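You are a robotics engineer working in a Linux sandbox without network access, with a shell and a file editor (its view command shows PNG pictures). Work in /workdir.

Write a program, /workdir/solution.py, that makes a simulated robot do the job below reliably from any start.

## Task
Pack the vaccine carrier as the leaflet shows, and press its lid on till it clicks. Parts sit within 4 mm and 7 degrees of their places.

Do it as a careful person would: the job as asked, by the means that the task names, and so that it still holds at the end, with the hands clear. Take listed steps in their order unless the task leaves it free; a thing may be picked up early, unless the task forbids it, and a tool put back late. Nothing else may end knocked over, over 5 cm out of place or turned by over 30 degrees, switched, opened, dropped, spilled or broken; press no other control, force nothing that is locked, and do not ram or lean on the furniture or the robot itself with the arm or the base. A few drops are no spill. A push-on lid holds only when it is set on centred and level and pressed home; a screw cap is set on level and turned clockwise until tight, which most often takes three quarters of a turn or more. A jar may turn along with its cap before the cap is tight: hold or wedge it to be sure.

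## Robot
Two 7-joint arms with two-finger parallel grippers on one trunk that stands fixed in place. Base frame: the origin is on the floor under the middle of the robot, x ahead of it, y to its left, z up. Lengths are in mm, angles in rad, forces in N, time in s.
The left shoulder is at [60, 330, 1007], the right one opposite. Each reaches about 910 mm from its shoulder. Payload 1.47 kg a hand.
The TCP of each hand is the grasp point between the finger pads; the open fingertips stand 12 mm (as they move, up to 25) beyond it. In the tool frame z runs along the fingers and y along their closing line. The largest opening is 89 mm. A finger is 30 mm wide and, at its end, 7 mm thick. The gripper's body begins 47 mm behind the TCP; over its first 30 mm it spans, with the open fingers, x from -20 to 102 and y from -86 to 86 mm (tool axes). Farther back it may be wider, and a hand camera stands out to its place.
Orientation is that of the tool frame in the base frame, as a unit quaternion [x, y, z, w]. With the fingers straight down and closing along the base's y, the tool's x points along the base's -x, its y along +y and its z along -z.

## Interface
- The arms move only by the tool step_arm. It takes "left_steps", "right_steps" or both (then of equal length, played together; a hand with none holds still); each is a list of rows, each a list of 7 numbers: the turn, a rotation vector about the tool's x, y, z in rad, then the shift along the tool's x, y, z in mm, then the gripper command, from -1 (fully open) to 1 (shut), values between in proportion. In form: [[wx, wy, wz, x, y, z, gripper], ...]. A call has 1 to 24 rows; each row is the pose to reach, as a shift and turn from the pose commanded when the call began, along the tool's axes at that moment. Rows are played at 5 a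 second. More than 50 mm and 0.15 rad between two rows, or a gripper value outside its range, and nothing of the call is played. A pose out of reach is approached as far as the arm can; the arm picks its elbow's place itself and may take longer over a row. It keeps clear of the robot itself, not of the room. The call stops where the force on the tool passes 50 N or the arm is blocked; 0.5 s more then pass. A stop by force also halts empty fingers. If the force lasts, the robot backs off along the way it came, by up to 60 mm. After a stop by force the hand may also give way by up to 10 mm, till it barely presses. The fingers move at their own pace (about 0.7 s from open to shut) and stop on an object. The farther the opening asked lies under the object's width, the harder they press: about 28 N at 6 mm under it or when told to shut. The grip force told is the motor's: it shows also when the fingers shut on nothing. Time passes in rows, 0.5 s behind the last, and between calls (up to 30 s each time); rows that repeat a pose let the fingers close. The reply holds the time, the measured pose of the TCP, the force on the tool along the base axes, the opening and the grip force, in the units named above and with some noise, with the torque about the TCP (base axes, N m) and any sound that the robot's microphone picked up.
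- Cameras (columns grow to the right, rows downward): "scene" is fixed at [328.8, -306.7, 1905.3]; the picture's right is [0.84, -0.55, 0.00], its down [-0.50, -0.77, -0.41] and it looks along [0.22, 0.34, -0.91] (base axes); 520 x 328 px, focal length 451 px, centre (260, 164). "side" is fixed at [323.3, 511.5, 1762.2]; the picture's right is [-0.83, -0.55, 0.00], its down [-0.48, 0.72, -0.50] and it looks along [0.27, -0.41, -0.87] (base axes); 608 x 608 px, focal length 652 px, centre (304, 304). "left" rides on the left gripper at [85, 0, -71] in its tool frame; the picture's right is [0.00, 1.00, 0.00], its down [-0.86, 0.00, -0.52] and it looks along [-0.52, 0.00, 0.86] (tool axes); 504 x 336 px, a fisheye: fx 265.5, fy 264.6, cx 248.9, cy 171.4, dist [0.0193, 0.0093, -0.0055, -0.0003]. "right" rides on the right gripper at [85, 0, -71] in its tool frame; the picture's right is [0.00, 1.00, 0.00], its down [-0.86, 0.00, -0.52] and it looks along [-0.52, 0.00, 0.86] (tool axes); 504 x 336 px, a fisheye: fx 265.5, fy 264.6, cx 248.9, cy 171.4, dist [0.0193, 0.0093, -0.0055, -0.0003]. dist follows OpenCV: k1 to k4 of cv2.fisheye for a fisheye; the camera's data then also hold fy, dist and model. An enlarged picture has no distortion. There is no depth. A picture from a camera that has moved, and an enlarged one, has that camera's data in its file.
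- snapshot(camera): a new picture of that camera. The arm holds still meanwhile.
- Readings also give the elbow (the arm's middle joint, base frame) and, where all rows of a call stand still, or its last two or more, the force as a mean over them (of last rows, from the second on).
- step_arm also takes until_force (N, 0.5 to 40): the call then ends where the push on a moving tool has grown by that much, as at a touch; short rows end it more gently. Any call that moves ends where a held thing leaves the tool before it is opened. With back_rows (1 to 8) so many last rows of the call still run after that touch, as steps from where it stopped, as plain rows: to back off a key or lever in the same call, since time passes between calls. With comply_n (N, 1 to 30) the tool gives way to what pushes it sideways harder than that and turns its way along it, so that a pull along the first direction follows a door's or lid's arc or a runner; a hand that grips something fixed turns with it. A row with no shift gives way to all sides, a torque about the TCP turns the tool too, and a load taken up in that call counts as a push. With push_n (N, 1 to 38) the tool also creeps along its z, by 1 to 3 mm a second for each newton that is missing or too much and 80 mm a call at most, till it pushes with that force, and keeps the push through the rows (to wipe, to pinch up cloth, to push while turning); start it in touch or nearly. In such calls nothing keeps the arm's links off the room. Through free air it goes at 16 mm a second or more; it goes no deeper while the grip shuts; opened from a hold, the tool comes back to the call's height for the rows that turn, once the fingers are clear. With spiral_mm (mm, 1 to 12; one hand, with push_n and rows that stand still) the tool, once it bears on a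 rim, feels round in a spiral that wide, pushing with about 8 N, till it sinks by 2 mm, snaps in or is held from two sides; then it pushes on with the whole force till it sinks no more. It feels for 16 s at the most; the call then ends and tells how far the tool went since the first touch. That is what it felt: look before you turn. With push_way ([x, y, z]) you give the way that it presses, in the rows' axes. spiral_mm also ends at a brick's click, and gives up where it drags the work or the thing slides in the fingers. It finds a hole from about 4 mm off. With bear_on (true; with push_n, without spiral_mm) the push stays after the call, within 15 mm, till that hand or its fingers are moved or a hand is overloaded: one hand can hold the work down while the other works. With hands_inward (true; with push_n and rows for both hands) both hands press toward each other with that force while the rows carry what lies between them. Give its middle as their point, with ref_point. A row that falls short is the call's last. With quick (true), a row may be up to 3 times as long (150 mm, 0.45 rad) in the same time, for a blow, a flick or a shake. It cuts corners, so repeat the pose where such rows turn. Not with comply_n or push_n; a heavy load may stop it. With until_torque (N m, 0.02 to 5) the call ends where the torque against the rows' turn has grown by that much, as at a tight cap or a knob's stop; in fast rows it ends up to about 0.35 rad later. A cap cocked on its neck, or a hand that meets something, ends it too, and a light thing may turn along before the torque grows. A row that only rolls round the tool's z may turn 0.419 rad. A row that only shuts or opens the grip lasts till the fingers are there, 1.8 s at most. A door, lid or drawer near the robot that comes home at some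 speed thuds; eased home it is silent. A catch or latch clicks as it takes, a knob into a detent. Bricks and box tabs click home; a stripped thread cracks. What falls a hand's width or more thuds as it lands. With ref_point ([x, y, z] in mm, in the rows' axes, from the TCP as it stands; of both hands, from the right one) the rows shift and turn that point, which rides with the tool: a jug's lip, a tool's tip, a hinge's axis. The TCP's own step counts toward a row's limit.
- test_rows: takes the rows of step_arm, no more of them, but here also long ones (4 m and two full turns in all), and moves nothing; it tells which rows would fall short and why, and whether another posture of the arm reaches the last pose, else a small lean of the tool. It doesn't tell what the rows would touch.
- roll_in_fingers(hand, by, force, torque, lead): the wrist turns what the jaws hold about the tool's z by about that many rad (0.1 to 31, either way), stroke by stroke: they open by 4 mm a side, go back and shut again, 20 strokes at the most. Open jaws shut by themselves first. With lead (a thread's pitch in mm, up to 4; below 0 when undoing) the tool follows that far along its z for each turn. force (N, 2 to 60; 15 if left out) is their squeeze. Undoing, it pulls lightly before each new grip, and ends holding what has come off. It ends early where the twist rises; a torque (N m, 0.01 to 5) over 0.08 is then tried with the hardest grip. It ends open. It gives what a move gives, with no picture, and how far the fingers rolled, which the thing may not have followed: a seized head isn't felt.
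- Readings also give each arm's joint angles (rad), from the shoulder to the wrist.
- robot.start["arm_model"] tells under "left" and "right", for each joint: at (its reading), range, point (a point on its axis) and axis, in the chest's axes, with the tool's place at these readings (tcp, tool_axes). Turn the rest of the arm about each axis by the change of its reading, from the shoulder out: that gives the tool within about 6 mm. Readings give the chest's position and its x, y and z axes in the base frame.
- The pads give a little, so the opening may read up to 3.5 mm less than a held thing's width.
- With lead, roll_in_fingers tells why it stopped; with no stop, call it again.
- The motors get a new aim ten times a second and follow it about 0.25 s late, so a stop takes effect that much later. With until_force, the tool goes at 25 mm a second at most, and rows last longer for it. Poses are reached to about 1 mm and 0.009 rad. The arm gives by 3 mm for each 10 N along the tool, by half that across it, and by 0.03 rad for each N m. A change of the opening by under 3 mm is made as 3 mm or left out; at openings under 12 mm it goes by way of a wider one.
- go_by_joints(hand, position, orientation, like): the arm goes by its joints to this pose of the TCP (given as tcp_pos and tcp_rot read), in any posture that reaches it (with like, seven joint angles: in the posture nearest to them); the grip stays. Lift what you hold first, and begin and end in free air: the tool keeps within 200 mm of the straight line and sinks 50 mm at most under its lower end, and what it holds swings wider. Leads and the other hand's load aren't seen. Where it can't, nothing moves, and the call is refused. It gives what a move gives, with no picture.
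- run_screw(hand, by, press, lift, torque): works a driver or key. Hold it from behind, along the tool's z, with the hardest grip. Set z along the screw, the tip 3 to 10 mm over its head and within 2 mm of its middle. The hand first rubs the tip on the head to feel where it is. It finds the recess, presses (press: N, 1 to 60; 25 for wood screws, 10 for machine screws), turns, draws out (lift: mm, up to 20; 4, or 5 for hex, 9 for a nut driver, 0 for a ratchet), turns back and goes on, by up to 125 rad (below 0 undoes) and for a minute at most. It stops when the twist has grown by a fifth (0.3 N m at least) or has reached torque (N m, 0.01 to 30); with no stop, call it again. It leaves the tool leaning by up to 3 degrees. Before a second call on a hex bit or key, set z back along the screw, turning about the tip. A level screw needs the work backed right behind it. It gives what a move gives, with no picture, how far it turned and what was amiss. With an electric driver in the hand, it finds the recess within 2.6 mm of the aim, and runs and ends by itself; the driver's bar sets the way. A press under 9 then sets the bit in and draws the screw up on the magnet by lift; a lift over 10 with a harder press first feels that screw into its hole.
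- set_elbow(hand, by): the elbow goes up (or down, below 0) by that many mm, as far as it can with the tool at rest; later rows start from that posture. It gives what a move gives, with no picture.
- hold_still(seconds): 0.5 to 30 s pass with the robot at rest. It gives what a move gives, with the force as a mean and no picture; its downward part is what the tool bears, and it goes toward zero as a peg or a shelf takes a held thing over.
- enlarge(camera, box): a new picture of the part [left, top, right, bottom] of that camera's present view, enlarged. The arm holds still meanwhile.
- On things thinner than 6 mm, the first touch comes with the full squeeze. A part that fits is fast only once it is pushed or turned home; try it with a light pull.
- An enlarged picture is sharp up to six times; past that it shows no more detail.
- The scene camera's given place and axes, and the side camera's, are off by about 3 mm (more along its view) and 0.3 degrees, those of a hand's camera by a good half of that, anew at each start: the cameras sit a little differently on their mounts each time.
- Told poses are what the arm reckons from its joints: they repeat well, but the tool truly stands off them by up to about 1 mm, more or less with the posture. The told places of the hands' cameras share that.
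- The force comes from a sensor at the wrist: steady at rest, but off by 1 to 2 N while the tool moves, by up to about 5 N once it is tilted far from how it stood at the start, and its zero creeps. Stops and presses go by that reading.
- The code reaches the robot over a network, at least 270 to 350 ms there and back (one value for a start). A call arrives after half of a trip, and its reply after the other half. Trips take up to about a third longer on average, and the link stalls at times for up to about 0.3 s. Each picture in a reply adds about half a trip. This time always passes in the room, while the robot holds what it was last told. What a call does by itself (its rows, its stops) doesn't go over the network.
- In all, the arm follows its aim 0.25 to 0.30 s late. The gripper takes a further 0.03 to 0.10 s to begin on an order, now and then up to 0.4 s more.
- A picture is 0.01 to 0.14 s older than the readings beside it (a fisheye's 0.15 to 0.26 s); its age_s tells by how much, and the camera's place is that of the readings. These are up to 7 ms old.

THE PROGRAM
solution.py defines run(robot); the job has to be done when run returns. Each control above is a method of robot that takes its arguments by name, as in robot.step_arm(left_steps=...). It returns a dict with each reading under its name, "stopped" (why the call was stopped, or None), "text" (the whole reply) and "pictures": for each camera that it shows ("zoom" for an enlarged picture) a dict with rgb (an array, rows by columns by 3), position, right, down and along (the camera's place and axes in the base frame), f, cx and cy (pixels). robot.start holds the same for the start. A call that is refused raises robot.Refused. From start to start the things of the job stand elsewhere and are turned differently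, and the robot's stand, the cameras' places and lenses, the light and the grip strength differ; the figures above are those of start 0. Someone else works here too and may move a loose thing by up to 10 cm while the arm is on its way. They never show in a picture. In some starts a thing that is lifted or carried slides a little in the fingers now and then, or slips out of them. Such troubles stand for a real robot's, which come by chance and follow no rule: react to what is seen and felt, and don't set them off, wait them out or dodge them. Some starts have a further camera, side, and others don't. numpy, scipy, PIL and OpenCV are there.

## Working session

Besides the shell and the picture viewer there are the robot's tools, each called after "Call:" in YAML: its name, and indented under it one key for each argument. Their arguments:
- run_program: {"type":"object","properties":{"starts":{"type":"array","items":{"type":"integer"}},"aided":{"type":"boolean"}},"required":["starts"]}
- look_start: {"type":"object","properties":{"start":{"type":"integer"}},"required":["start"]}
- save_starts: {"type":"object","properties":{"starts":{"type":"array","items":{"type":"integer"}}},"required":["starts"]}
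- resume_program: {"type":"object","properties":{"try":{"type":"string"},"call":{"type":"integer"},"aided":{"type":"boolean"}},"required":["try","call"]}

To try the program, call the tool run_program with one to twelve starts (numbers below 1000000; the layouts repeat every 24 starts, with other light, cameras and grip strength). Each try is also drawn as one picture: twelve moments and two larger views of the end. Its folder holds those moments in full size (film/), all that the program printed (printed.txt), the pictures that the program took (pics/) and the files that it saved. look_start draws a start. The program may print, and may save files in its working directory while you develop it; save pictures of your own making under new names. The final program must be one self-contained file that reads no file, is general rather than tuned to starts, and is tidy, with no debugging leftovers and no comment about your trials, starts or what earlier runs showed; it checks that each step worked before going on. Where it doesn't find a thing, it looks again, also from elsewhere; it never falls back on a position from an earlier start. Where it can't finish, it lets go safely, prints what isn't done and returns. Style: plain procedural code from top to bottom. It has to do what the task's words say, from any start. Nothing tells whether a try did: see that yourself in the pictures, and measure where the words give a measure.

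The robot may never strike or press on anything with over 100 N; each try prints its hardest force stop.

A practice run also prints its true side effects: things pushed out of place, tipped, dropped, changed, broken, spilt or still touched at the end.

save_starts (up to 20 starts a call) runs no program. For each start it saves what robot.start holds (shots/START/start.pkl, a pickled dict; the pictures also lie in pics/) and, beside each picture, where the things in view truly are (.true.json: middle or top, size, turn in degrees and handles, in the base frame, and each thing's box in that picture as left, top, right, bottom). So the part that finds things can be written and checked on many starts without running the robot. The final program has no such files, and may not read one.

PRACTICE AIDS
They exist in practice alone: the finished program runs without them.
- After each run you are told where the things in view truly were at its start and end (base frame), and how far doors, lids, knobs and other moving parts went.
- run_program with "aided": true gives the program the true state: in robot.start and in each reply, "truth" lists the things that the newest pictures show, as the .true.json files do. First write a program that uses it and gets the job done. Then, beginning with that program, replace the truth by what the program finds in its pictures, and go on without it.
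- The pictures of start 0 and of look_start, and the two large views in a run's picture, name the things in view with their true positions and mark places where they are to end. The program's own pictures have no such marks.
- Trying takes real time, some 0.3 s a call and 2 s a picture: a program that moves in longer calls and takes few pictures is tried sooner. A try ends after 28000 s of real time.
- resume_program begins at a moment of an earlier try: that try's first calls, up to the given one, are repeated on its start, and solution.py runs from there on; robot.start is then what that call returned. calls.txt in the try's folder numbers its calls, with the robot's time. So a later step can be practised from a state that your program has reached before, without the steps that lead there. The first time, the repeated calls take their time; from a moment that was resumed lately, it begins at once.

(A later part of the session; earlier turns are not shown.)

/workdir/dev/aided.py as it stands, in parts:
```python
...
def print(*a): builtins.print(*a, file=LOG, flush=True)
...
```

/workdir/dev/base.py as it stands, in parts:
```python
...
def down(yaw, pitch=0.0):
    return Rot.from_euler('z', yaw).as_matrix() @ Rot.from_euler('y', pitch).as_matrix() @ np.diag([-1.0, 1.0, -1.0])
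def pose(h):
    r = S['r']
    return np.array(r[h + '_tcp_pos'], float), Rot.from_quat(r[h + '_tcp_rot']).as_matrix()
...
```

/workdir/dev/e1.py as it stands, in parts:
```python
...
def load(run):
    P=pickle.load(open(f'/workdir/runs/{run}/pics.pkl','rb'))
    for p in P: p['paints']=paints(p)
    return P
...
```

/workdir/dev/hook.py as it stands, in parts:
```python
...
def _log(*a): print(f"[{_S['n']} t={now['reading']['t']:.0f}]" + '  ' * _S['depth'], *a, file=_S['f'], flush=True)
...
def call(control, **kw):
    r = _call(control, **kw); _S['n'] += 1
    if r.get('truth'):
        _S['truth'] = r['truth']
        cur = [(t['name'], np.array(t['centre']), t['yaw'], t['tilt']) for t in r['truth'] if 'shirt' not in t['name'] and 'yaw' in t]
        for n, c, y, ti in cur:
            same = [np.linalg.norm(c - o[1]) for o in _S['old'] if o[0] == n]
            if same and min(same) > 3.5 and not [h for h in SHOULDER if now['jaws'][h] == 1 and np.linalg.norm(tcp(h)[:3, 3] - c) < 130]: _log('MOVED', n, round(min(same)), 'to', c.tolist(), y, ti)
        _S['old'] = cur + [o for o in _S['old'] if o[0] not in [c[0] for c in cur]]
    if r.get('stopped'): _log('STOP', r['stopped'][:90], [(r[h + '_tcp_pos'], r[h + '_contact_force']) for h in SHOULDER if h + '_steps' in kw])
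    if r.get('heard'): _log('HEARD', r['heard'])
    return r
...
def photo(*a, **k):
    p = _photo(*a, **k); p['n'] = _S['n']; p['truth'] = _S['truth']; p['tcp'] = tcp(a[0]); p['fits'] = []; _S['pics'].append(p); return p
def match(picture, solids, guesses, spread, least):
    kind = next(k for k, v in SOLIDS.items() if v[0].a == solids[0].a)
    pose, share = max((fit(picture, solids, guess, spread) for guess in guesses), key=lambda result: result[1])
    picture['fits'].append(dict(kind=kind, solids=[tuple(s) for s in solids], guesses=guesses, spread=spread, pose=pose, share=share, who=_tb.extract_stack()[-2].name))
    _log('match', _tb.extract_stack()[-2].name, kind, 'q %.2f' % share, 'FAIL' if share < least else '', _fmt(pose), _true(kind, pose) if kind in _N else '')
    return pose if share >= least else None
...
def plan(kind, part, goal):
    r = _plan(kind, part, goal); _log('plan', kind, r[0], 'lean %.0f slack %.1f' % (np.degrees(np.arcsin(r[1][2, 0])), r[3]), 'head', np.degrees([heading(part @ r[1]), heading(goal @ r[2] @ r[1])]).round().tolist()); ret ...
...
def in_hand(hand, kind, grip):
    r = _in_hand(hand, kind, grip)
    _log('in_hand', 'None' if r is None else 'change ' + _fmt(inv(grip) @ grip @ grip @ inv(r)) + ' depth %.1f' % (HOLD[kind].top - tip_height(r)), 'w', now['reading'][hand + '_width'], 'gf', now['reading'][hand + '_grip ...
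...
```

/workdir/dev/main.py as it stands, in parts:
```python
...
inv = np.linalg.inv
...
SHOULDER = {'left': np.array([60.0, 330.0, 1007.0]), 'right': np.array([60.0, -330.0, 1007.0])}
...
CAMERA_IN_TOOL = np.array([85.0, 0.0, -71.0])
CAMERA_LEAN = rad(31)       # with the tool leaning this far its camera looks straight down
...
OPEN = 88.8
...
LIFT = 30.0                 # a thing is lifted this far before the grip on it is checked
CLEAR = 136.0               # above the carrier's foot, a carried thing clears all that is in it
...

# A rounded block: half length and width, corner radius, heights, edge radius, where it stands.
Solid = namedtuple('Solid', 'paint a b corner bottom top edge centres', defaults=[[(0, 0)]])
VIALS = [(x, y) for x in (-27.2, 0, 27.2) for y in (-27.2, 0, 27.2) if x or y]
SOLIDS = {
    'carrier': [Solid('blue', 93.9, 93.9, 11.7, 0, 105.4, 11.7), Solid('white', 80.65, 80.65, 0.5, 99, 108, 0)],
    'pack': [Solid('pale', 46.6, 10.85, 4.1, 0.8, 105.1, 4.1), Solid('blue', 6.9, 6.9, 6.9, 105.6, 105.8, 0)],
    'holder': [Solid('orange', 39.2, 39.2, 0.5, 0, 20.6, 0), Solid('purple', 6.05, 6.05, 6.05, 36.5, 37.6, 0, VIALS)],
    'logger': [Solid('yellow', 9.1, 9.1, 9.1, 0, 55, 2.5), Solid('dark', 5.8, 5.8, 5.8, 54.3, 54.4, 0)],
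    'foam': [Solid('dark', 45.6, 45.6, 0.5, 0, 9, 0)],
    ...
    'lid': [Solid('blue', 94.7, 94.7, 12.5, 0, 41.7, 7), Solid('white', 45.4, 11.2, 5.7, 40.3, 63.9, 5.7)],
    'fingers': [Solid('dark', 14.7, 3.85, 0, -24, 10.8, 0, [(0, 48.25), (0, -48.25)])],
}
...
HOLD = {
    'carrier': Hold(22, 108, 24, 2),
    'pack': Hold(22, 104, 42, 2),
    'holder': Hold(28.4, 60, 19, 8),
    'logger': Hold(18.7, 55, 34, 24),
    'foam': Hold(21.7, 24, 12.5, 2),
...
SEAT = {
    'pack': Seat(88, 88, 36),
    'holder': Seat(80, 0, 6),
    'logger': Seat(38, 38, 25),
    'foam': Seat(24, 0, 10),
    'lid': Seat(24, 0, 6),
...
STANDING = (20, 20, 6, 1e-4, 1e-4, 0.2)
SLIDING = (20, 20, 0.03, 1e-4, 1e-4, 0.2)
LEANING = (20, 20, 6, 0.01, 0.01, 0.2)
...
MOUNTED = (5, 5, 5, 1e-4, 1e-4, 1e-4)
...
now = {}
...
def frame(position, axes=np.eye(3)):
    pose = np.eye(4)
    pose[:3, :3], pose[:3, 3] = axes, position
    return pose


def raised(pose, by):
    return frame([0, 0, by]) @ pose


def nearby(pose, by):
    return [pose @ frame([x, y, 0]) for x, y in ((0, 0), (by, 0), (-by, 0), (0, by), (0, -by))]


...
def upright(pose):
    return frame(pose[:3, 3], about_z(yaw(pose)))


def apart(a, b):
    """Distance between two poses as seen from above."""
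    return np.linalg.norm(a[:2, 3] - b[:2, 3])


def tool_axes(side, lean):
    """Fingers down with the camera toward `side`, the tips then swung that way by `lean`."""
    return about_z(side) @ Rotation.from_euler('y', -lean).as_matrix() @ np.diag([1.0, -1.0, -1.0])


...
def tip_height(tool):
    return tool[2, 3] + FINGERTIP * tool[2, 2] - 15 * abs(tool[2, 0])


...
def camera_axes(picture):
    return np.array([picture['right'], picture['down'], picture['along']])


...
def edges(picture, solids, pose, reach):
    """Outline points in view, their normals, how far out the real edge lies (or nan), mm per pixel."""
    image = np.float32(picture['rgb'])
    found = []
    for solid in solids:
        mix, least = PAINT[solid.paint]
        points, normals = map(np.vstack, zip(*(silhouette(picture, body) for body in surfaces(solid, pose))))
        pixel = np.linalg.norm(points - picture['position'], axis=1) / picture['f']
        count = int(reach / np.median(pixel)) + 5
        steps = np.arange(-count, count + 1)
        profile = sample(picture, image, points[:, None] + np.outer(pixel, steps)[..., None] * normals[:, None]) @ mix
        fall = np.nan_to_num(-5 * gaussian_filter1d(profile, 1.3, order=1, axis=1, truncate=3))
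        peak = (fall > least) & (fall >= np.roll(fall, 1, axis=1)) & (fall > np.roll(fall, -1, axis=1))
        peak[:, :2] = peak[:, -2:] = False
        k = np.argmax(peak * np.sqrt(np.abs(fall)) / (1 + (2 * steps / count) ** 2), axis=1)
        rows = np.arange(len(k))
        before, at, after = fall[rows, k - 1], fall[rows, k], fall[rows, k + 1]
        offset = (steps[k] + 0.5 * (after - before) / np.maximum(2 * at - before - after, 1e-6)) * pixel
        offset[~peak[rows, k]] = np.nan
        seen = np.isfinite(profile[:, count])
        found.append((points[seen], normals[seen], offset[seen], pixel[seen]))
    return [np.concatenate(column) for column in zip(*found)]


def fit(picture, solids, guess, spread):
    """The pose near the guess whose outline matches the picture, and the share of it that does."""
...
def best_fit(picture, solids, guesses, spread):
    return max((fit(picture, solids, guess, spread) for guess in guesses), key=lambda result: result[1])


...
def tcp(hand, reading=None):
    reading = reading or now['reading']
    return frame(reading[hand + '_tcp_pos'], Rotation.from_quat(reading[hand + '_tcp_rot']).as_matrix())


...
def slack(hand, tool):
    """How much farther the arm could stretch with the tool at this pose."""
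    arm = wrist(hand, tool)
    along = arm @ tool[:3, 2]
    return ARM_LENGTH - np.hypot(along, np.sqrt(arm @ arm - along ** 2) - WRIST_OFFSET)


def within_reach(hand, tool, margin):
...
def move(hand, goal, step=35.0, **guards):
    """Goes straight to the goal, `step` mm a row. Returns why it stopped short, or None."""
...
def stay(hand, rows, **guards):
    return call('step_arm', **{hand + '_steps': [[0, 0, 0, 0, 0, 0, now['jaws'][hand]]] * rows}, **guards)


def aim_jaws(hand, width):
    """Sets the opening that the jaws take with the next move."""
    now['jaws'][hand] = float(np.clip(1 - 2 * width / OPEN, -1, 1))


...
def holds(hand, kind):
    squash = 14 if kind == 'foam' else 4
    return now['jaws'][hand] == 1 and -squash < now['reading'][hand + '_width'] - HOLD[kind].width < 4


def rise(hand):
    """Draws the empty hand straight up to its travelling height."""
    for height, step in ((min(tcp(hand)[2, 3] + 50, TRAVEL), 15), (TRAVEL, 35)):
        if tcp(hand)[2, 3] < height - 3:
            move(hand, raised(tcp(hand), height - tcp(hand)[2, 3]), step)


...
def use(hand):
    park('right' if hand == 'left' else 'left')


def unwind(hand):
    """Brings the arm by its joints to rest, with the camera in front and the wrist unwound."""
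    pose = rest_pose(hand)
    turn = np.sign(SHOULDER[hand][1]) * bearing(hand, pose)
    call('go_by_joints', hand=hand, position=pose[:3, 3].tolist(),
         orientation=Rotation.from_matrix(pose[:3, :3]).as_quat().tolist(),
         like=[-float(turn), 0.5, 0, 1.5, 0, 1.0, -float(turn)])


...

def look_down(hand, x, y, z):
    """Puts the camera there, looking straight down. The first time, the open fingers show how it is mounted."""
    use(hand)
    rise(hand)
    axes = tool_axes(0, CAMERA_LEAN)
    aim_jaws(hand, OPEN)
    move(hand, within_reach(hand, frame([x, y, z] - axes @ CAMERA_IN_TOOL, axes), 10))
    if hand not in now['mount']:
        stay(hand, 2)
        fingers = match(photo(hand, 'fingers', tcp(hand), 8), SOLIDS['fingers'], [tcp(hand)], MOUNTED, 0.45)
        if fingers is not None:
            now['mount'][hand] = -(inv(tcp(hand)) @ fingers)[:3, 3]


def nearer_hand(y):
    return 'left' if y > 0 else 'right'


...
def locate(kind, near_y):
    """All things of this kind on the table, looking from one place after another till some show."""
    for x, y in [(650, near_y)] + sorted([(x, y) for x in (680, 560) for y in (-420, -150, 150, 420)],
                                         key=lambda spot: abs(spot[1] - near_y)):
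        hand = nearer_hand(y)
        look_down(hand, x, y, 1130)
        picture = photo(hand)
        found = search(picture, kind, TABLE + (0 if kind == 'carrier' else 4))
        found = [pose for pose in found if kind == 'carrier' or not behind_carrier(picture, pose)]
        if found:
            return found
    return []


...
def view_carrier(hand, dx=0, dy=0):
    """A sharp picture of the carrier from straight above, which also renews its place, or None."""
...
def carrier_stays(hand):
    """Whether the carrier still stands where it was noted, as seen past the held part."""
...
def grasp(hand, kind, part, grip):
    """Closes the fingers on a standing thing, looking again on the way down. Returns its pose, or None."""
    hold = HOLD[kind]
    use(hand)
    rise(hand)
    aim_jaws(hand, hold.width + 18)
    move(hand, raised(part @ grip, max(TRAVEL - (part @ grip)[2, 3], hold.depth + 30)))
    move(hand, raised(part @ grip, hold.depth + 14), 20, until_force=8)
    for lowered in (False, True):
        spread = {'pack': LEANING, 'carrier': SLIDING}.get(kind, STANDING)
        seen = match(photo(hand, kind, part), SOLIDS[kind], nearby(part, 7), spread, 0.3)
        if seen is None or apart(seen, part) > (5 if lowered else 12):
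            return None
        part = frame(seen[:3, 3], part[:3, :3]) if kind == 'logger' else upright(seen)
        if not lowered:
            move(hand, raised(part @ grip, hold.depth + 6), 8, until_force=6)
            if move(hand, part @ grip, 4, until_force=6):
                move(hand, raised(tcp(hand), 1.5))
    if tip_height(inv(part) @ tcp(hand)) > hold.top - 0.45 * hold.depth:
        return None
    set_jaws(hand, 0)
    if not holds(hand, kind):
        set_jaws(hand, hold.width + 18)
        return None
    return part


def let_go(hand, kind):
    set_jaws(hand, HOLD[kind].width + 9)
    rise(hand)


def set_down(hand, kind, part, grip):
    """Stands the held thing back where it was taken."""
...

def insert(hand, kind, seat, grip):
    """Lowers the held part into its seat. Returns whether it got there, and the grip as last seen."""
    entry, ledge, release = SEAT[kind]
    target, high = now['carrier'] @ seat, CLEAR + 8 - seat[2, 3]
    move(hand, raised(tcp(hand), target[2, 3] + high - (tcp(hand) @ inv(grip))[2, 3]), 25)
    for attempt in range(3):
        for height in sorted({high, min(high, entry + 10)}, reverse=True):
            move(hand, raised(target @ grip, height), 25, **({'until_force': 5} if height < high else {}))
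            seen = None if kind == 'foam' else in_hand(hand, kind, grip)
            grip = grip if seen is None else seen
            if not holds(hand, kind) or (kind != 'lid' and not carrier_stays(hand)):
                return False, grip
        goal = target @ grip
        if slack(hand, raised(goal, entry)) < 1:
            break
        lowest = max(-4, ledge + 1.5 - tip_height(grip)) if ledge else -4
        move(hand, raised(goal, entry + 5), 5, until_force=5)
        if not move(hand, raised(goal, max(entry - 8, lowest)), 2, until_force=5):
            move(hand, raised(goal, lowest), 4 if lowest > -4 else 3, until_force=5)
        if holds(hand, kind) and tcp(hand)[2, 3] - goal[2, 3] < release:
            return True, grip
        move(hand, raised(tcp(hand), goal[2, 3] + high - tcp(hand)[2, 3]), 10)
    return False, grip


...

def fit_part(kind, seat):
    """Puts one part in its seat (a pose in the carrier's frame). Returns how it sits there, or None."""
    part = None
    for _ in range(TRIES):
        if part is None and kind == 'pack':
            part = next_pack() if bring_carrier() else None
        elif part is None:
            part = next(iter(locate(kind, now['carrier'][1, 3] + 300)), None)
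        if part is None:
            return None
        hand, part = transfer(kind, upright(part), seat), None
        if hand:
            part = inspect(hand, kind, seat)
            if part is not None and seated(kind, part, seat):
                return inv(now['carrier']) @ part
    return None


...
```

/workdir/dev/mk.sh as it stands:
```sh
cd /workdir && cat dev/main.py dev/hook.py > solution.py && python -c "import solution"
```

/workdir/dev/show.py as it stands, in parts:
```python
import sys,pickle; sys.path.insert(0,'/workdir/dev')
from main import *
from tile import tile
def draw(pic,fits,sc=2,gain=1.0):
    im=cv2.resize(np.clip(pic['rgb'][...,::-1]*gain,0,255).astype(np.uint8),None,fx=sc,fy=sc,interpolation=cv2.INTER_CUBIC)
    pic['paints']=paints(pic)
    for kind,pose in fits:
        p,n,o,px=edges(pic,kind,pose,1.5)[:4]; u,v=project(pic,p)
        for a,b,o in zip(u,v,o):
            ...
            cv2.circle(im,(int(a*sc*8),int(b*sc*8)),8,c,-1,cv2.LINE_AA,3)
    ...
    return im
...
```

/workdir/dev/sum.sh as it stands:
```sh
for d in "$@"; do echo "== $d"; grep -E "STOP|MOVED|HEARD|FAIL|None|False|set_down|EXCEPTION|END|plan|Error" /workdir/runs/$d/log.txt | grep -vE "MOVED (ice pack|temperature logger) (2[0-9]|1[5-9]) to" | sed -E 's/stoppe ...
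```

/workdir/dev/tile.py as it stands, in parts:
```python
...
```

View /workdir/pics/t.png

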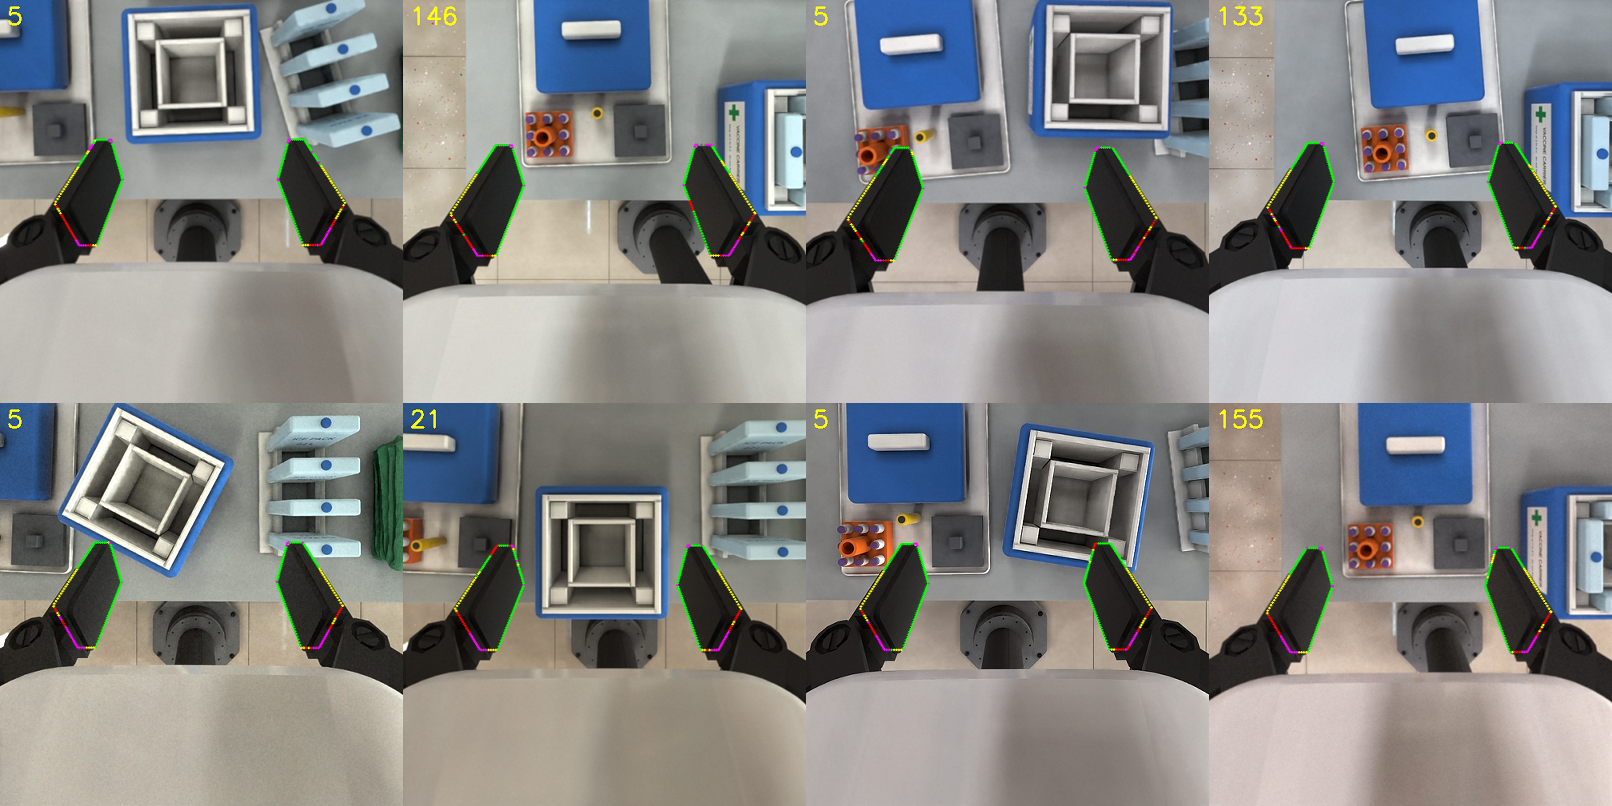

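```bash
cd /workdir && cat > dev/e8.py <<'E'
from e1 import *
import json
from PIL import Image
M=pickle.load(open('mounts.pkl','rb')); print(type(M), list(M)[:3])
def cal(p,T):
    G=[T@frame([x,0,z]) for x in (-2.5,2.5) for z in (-6,0,6)]
    a=fit(p,SOLIDS['fingers'],T,MOUNTED); b=best_fit(p,SOLIDS['fingers'],G,MOUNTED)
    return [(-(inv(T)@r[0])[:3,3]).round(1).tolist()+[round(float(r[1]),2)] for r in (a,b)]
for s in range(12):
    S=pickle.load(open(f'/workdir/shots/{s}/start.pkl','rb'))
    for h in SHOULDER: print(s,h,*cal(S['pictures'][h],tcp(h,S)), np.round(M.get((s,h),M.get((str(s),h),[])),1))
j=json.load(open('../runs/011_start10/pics/029_zoom.json')); p={k:np.array(v) if isinstance(v,list) else v for k,v in j.items()}; p['rgb']=np.array(Image.open('../runs/011_start10/pics/029_zoom.png').convert('RGB'))
A=camera_axes(p).T@inv(np.array([[0,1,0],[-.857,0,-.515],[-.515,0,.857]]).T); A=Rotation.from_matrix(A).as_matrix(); T=frame(p['position']-A@CAMERA_IN_TOOL,A); print(cal(p,T))
E
cd dev && python e8.py
```

```text
<class 'dict'> [('runs/005_start4', 'left'), ('runs/005_start4', 'right'), ('runs/006_start0', 'left')]
0 left [0.5, 2.5, 4.0, 0.42] [0.8, 2.5, -0.6, 0.56] []
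0 right [-1.0, 1.6, -0.7, 0.63] [-1.1, 1.6, -0.7, 0.64] []
1 left [-1.3, 1.2, 3.6, 0.64] [-1.3, 1.2, 3.7, 0.65] []
1 right [-1.2, 0.8, 3.9, 0.61] [-0.9, 0.9, -0.2, 0.71] []
2 left [0.8, 1.4, 4.0, 0.54] [1.1, 1.4, -0.6, 0.65] []
2 right [0.2, -0.8, 1.4, 0.62] [0.2, -0.8, 1.4, 0.62] []
3 left [0.2, -0.1, 4.4, 0.59] [0.6, -0.2, -0.0, 0.6] []
3 right [-0.7, 2.1, 5.2, 0.73] [-0.7, 2.1, 5.3, 0.74] []
4 left [1.3, 0.0, -0.5, 0.64] [1.3, 0.0, -0.5, 0.64] []
4 right [-1.4, -0.8, 3.0, 0.64] [-1.5, -0.8, 3.1, 0.65] []
5 left [-1.2, -1.5, 3.9, 0.55] [-0.9, -1.5, -0.4, 0.67] []
5 right [-1.0, -0.3, 4.2, 0.62] [-1.1, -0.3, 4.3, 0.64] []
6 left [1.6, 3.4, 0.1, 0.59] [1.6, 3.4, 0.1, 0.61] []
6 right [-2.7, 1.6, 4.4, 0.57] [-2.4, 1.6, 0.1, 0.68] []
7 left [1.8, 0.9, -0.5, 0.63] [1.9, 0.9, -0.5, 0.63] []
7 right [-1.0, 1.0, 0.4, 0.59] [-1.4, 0.8, 5.0, 0.6] []
8 left [1.2, 0.5, 0.5, 0.61] [1.1, 0.5, 0.7, 0.63] []
8 right [2.3, 1.1, 1.6, 0.47] [2.4, 1.2, -3.8, 0.6] []
9 left [0.9, 2.1, 1.6, 0.51] [1.1, 2.0, -3.7, 0.62] []
9 right [0.9, 0.3, 1.4, 0.66] [0.8, 0.3, 1.5, 0.69] []
10 left [-0.5, -0.0, 2.4, 0.57] [-0.6, -0.0, 2.4, 0.6] []
10 right [-1.2, 1.1, 3.9, 0.7] [-1.2, 1.1, 4.0, 0.71] []
11 left [1.9, -0.0, 3.9, 0.61] [2.3, -0.0, -0.4, 0.71] []
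11 right [-4.1, 1.0, 1.8, 0.67] [-4.1, 1.0, 1.7, 0.68] []
[[-1.0, -0.4, 2.2, 0.45], [-0.9, -0.4, -2.5, 0.58]]
```

```bash
cd /workdir && cat > dev/e9.py <<'E'
from e1 import *
from show import draw
ims=[]
for s,h in ((7,'right'),):
    S=pickle.load(open(f'/workdir/shots/{s}/start.pkl','rb')); p=dict(S['pictures'][h],n=s); T=tcp(h,S)
    for z in (0,-6):
        P,q=fit(p,SOLIDS['fingers'],T@frame([0,0,z]),MOUNTED); print((inv(T)@P)[:3,3],q)
        im=draw(p,[(SOLIDS['fingers'],P)],6,2.0); ims.append(np.hstack([im[1230:2000,350:1000],im[1230:2000,2000:2650]])[::2,::2] if 0 else im[1230:2016,300:1000])
cv2.imwrite('/workdir/pics/t.png',np.hstack(ims))
E
cd dev && python e9.py
```

```text
[ 0.96193768 -0.95555256 -0.35775799] 0.5867768595041323
[ 1.43692658 -0.79359084 -5.06832298] 0.592741935483871
```

View /workdir/pics/t.png

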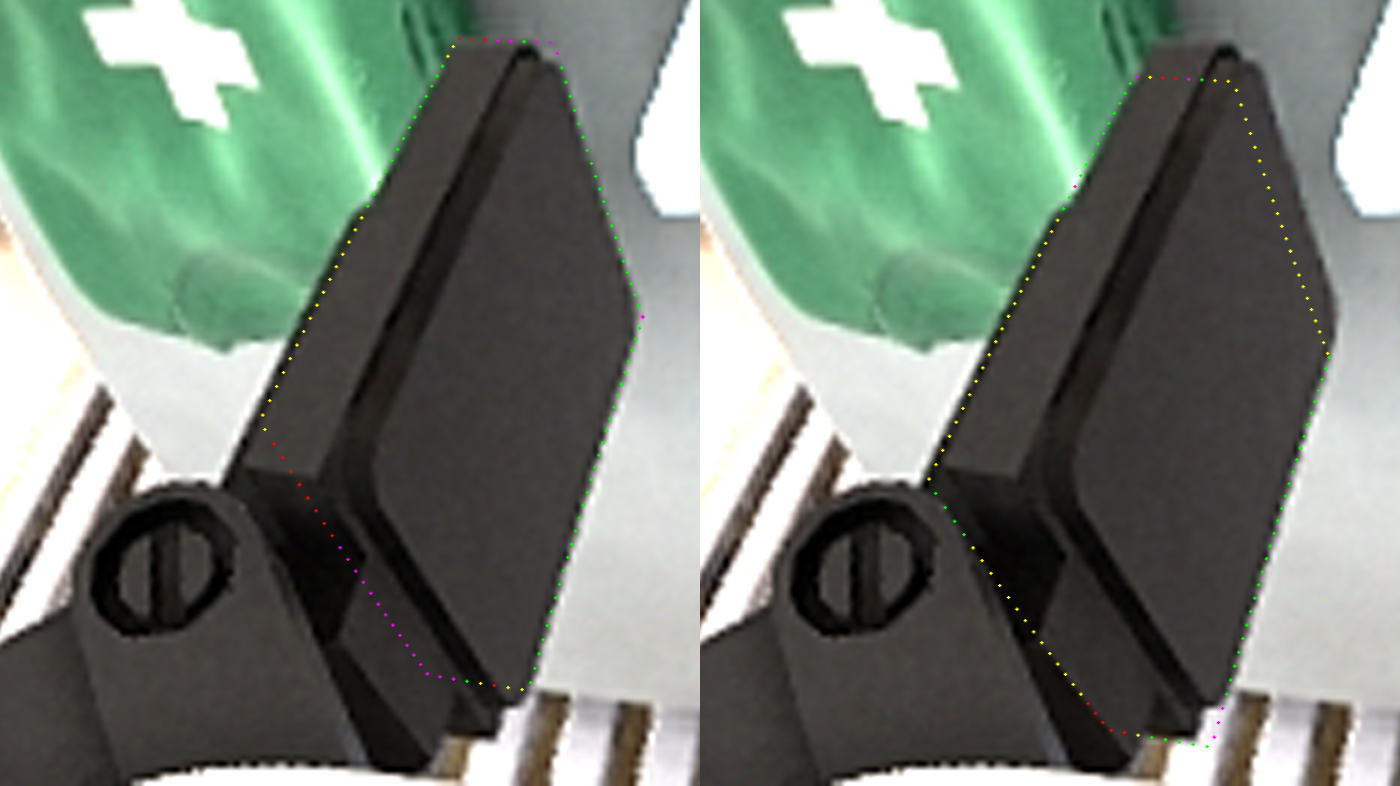

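```bash
cd /workdir && python - <<'E'
s=open('dev/main.py').read()
def rep(a,b):
    global s
    assert s.count(a)==1,(a,s.count(a))
    s=s.replace(a,b)
rep("""# A rounded block: half length and width, corner radius, heights, edge radius, where it stands.
Solid = namedtuple('Solid', 'paint a b corner bottom top edge centres', defaults=[[(0, 0)]])""",
"""# A rounded block: half length and width, corner radius, heights, edge radius, where its
# copies stand, and the height below which its outline is hidden.
Solid = namedtuple('Solid', 'paint a b corner bottom top edge centres hidden', defaults=[[(0, 0)], -np.inf])""")
rep("[Solid('dark', 14.7, 3.85, 0, -24, 10.8, 0, [(0, 48.25), (0, -48.25)])]","[Solid('dark', 14.7, 3.85, 0, -24, 10.8, 0, [(0, 48.25), (0, -48.25)], -20)]")
rep("seen = np.isfinite(profile[:, count])","seen = np.isfinite(profile[:, count]) & ((points - pose[:3, 3]) @ pose[:3, 2] > solid.hidden)")
open('dev/main.py','w').write(s)
E
cd dev && python e8.py | cut -d' ' -f1-10; python - <<'E'
from e1 import *
for run in ('009_start1','009_start3','010_start0','010_start7'):
    for p in pickle.load(open(f'/workdir/runs/{run}/pics.pkl','rb')):
        for f in p['fits']:
            if f['kind']=='fingers':
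                T=p['tcp']; r=best_fit(p,SOLIDS['fingers'],[T@frame([0,0,z]) for z in (-5,0,5)],MOUNTED); print(run,-(inv(T)@f['pose'])[:3,3].round(1),-(inv(T)@r[0])[:3,3].round(1),round(r[1],2))
E
```

```text
<class 'dict'> [('runs/005_start4', 'left'), ('runs/005_start4', 'right'), ('runs/006_start0', 'left')]
0 left [0.8, 2.5, -0.5, 0.73] [0.9, 2.5, -0.6, 0.73]
0 right [-1.0, 1.6, -0.7, 0.83] [-1.1, 1.6, -0.6, 0.84]
1 left [-1.3, 1.1, 3.5, 0.86] [-1.3, 1.2, 3.6, 0.87]
1 right [-0.9, 0.9, -0.2, 0.95] [-0.8, 0.9, -0.2, 0.95]
2 left [1.1, 1.4, -0.5, 0.87] [1.1, 1.4, -0.4, 0.87]
2 right [0.2, -0.8, 1.4, 0.83] [0.2, -0.8, 1.5, 0.83]
3 left [0.6, -0.2, -0.1, 0.8] [0.6, -0.2, -0.1, 0.82]
3 right [-0.6, 2.1, 5.2, 0.94] [-0.6, 2.1, 5.3, 0.95]
4 left [1.3, 0.0, -0.5, 0.86] [1.3, 0.0, -0.5, 0.87]
4 right [-1.4, -0.8, 3.1, 0.84] [-1.4, -0.8, 3.1, 0.85]
5 left [-0.9, -1.5, -0.3, 0.87] [-1.0, -1.5, -0.2, 0.88]
5 right [-1.0, -0.2, 4.2, 0.83] [-1.0, -0.2, 4.3, 0.85]
6 left [2.0, 3.4, -4.5, 0.81] [2.0, 3.4, -4.5, 0.82]
6 right [-2.4, 1.6, 0.1, 0.9] [-2.3, 1.6, 0.0, 0.91]
7 left [1.9, 0.9, -0.6, 0.83] [1.9, 0.9, -0.6, 0.83]
7 right [-0.9, 1.0, 0.4, 0.77] [-1.0, 0.9, 0.5, 0.78]
8 left [1.5, 0.4, -3.9, 0.9] [1.5, 0.4, -3.9, 0.91]
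8 right [2.4, 1.2, -3.8, 0.81] [2.4, 1.2, -3.8, 0.81]
9 left [1.2, 2.0, -3.6, 0.83] [1.1, 2.0, -3.8, 0.85]
9 right [0.9, 0.3, 1.4, 0.86] [0.9, 0.3, 1.5, 0.91]
10 left [-0.3, -0.1, -2.4, 0.79] [-0.3, -0.1, -2.3, 0.81]
10 right [-1.2, 1.1, 3.9, 0.91] [-1.2, 1.1, 3.9, 0.92]
11 left [2.4, -0.0, -0.4, 0.93] [2.3, -0.0, -0.3, 0.96]
11 right [-4.0, 1.0, 1.8, 0.9] [-4.0, 1.0, 1.7, 0.9]
[[-0.9, -0.4, -2.5, 0.77], [-0.9, -0.4, -2.4, 0.78]]
009_start1 [-0.6  0.9 -0.2] [-0.6  0.9 -0.3] 0.97
009_start1 [-1.   1.1  3.4] [-1.   1.   3.4] 0.92
009_start3 [-0.5  2.   5.2] [-0.4  2.   5.3] 0.93
009_start3 [ 0.7 -0.2  0.3] [ 0.7 -0.2  0.3] 0.9
010_start0 [-0.7  1.6 -0.1] [-0.7  1.6 -0.1] 0.87
010_start0 [ 0.7  2.7 -0.5] [ 0.7  2.7 -0.5] 0.86
010_start7 [-0.5  0.7  0.5] [-0.5  0.7  0.6] 0.81
010_start7 [2.4 0.4 0.2] [2.4 0.4 0.3] 0.83
```

```bash
cd /workdir && python - <<'E'
s=open('dev/main.py').read()
def rep(a,b):
    global s
    assert s.count(a)==1,(a,s.count(a))
    s=s.replace(a,b)
def between(a,b,new):
    global s
    i=s.index(a); j=s.index(b,i)
    s=s[:i]+new+s[j:]
between("def look_down(","def nearer_hand",'''def find_mount(hand):
    """Notes how far the camera sits from its told place, going by the open fingers in its picture."""
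    if hand not in now['mount']:
        fingers = match(photo(hand), SOLIDS['fingers'], [raised(tcp(hand), z) for z in (-4, 0, 4)], MOUNTED, 0.65)
        if fingers is not None:
            now['mount'][hand] = -(inv(tcp(hand)) @ fingers)[:3, 3]


def look_down(hand, x, y, z):
    """Puts the hand's camera there, looking straight down."""
    use(hand)
    rise(hand)
    axes = tool_axes(0, CAMERA_LEAN)
    aim_jaws(hand, OPEN)
    move(hand, within_reach(hand, frame([x, y, z] - axes @ CAMERA_IN_TOOL, axes), 10))
    find_mount(hand)


''')
rep("""        unwind(hand)
    if not find""","""        unwind(hand)
        find_mount(hand)
    if not find""")
between("    for lowered in (False, True):","    if tip_height(inv(part)",'''    spread = {'pack': LEANING, 'carrier': SLIDING}.get(kind, STANDING)
    for lowered in (False, True):
        seen = match(photo(hand, kind, part), SOLIDS[kind], nearby(part, 7), spread, 0.35)
        if seen is None or apart(seen, part) > (6 if lowered else 14):
            return None
        part = frame(seen[:3, 3], part[:3, :3]) if kind == 'logger' else upright(seen)
        if not lowered:
            move(hand, raised(part @ grip, hold.depth + 6), 8, until_force=6)
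        if np.linalg.norm((part @ grip - tcp(hand))[:3, 3]) > 2.5 and move(hand, part @ grip, 4, until_force=6):
            move(hand, raised(tcp(hand), 1.5))
''')
between("def insert(hand","def fit_part(",'''def push_down(hand, force, rows, **guards):
    stay(hand, rows, push_n=force, push_way=(-tcp(hand)[2, :3]).tolist(), **guards)


def lower_in(hand, kind, goal, lowest):
    """Lowers the held part from over its seat, feeling round for the opening if it catches."""
    entry, _, release = SEAT[kind]
    move(hand, raised(goal, entry + 5), 5, until_force=5)
    if not move(hand, raised(goal, max(entry - 8, lowest)), 2, until_force=5):
        move(hand, raised(goal, lowest), 4 if lowest > 0 else 3, until_force=5)
    if holds(hand, kind) and release < tcp(hand)[2, 3] - goal[2, 3] < entry + 4:
        push_down(hand, 6, 4, spiral_mm=5)
        move(hand, raised(tcp(hand), 1))
        move(hand, raised(tcp(hand), goal[2, 3] + lowest - tcp(hand)[2, 3]), 3, until_force=5)
    return holds(hand, kind) and tcp(hand)[2, 3] - goal[2, 3] < release


def insert(hand, kind, seat, grip):
    """Carries the held part into its seat. Returns whether it got there, and the grip as last seen."""
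    entry, ledge, _ = SEAT[kind]
    target, high = now['carrier'] @ seat, CLEAR + 8 - seat[2, 3]
    for _ in range(2):
        move(hand, raised(tcp(hand), target[2, 3] + high - (tcp(hand) @ inv(grip))[2, 3]), 15)
        for height in sorted({high, min(high, entry + 10)}, reverse=True):
            if not holds(hand, kind):
                return False, grip
            move(hand, raised(target @ grip, height), 25, **({'until_force': 5} if height < high else {}))
            seen = None if kind == 'foam' else in_hand(hand, kind, grip)
            grip = grip if seen is None else seen
            if not holds(hand, kind) or (kind != 'lid' and not carrier_stays(hand)):
                return False, grip
        if slack(hand, raised(target @ grip, entry)) < 1:
            break
        if lower_in(hand, kind, target @ grip, max(-4, ledge + 1.5 - tip_height(grip)) if ledge else -4):
            return True, grip
    return False, grip


def press_lid(hand):
    """Presses the lid down by its handle till it clicks."""
    for _ in range(3):
        if 'snap' in now['heard']:
            break
        push_down(hand, 38, 12)


def transfer(kind, part, seat):
    """One try at taking the part to its seat. Returns the hand if the part left it on the way or there."""
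    hand, grip, turn, _ = plan(kind, part, now['carrier'] @ seat)
    if now['viewer'] != hand and view_carrier(hand) is None:
        return None
    part = grasp(hand, kind, part, grip)
    if part is None:
        return None
    grip = inv(part) @ tcp(hand)
    move(hand, raised(tcp(hand), LIFT), 8)
    held = in_hand(hand, kind, grip)
    if not holds(hand, kind):
        let_go(hand, kind)
        return None
    if held is None or tip_height(held) > HOLD[kind].top - 0.6 * HOLD[kind].depth:
        set_down(hand, kind, part, grip)
        return None
    now['heard'], now['viewer'] = '', None
    arrived, held = insert(hand, kind, seat @ turn, held)
    if holds(hand, kind) and not arrived:
        set_down(hand, kind, part, held)
        return None
    if arrived and kind == 'lid':
        press_lid(hand)
    let_go(hand, kind)
    return hand


''')
rep("""    picture = photo(hand)
    carrier = match(picture, SOLIDS['carrier'], [now['carrier']], SLIDING, 0.35)
    if carrier is not None and apart(carrier, now['carrier']) < 4:
        return True
    now['viewer'] = None
    return False
""","""    carrier = match(photo(hand), SOLIDS['carrier'], [now['carrier']], SLIDING, 0.3)
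    return carrier is not None and apart(carrier, now['carrier']) < 4.5
""")
open('dev/main.py','w').write(s)
h=open('dev/hook.py').read()
h=h.replace("    if r.get('heard'):","    if 'spiral_mm' in kw: _log('SPIRAL', r['text'][:300].replace('\\n', ' '))\n    if r.get('heard'):")
open('dev/hook.py','w').write(h)
E
sed -i 's/STOP|MOVED/STOP|SPIRAL|MOVED/; s/|plan|/|/' dev/sum.sh; sh dev/mk.sh
```

```text
(no output)
```

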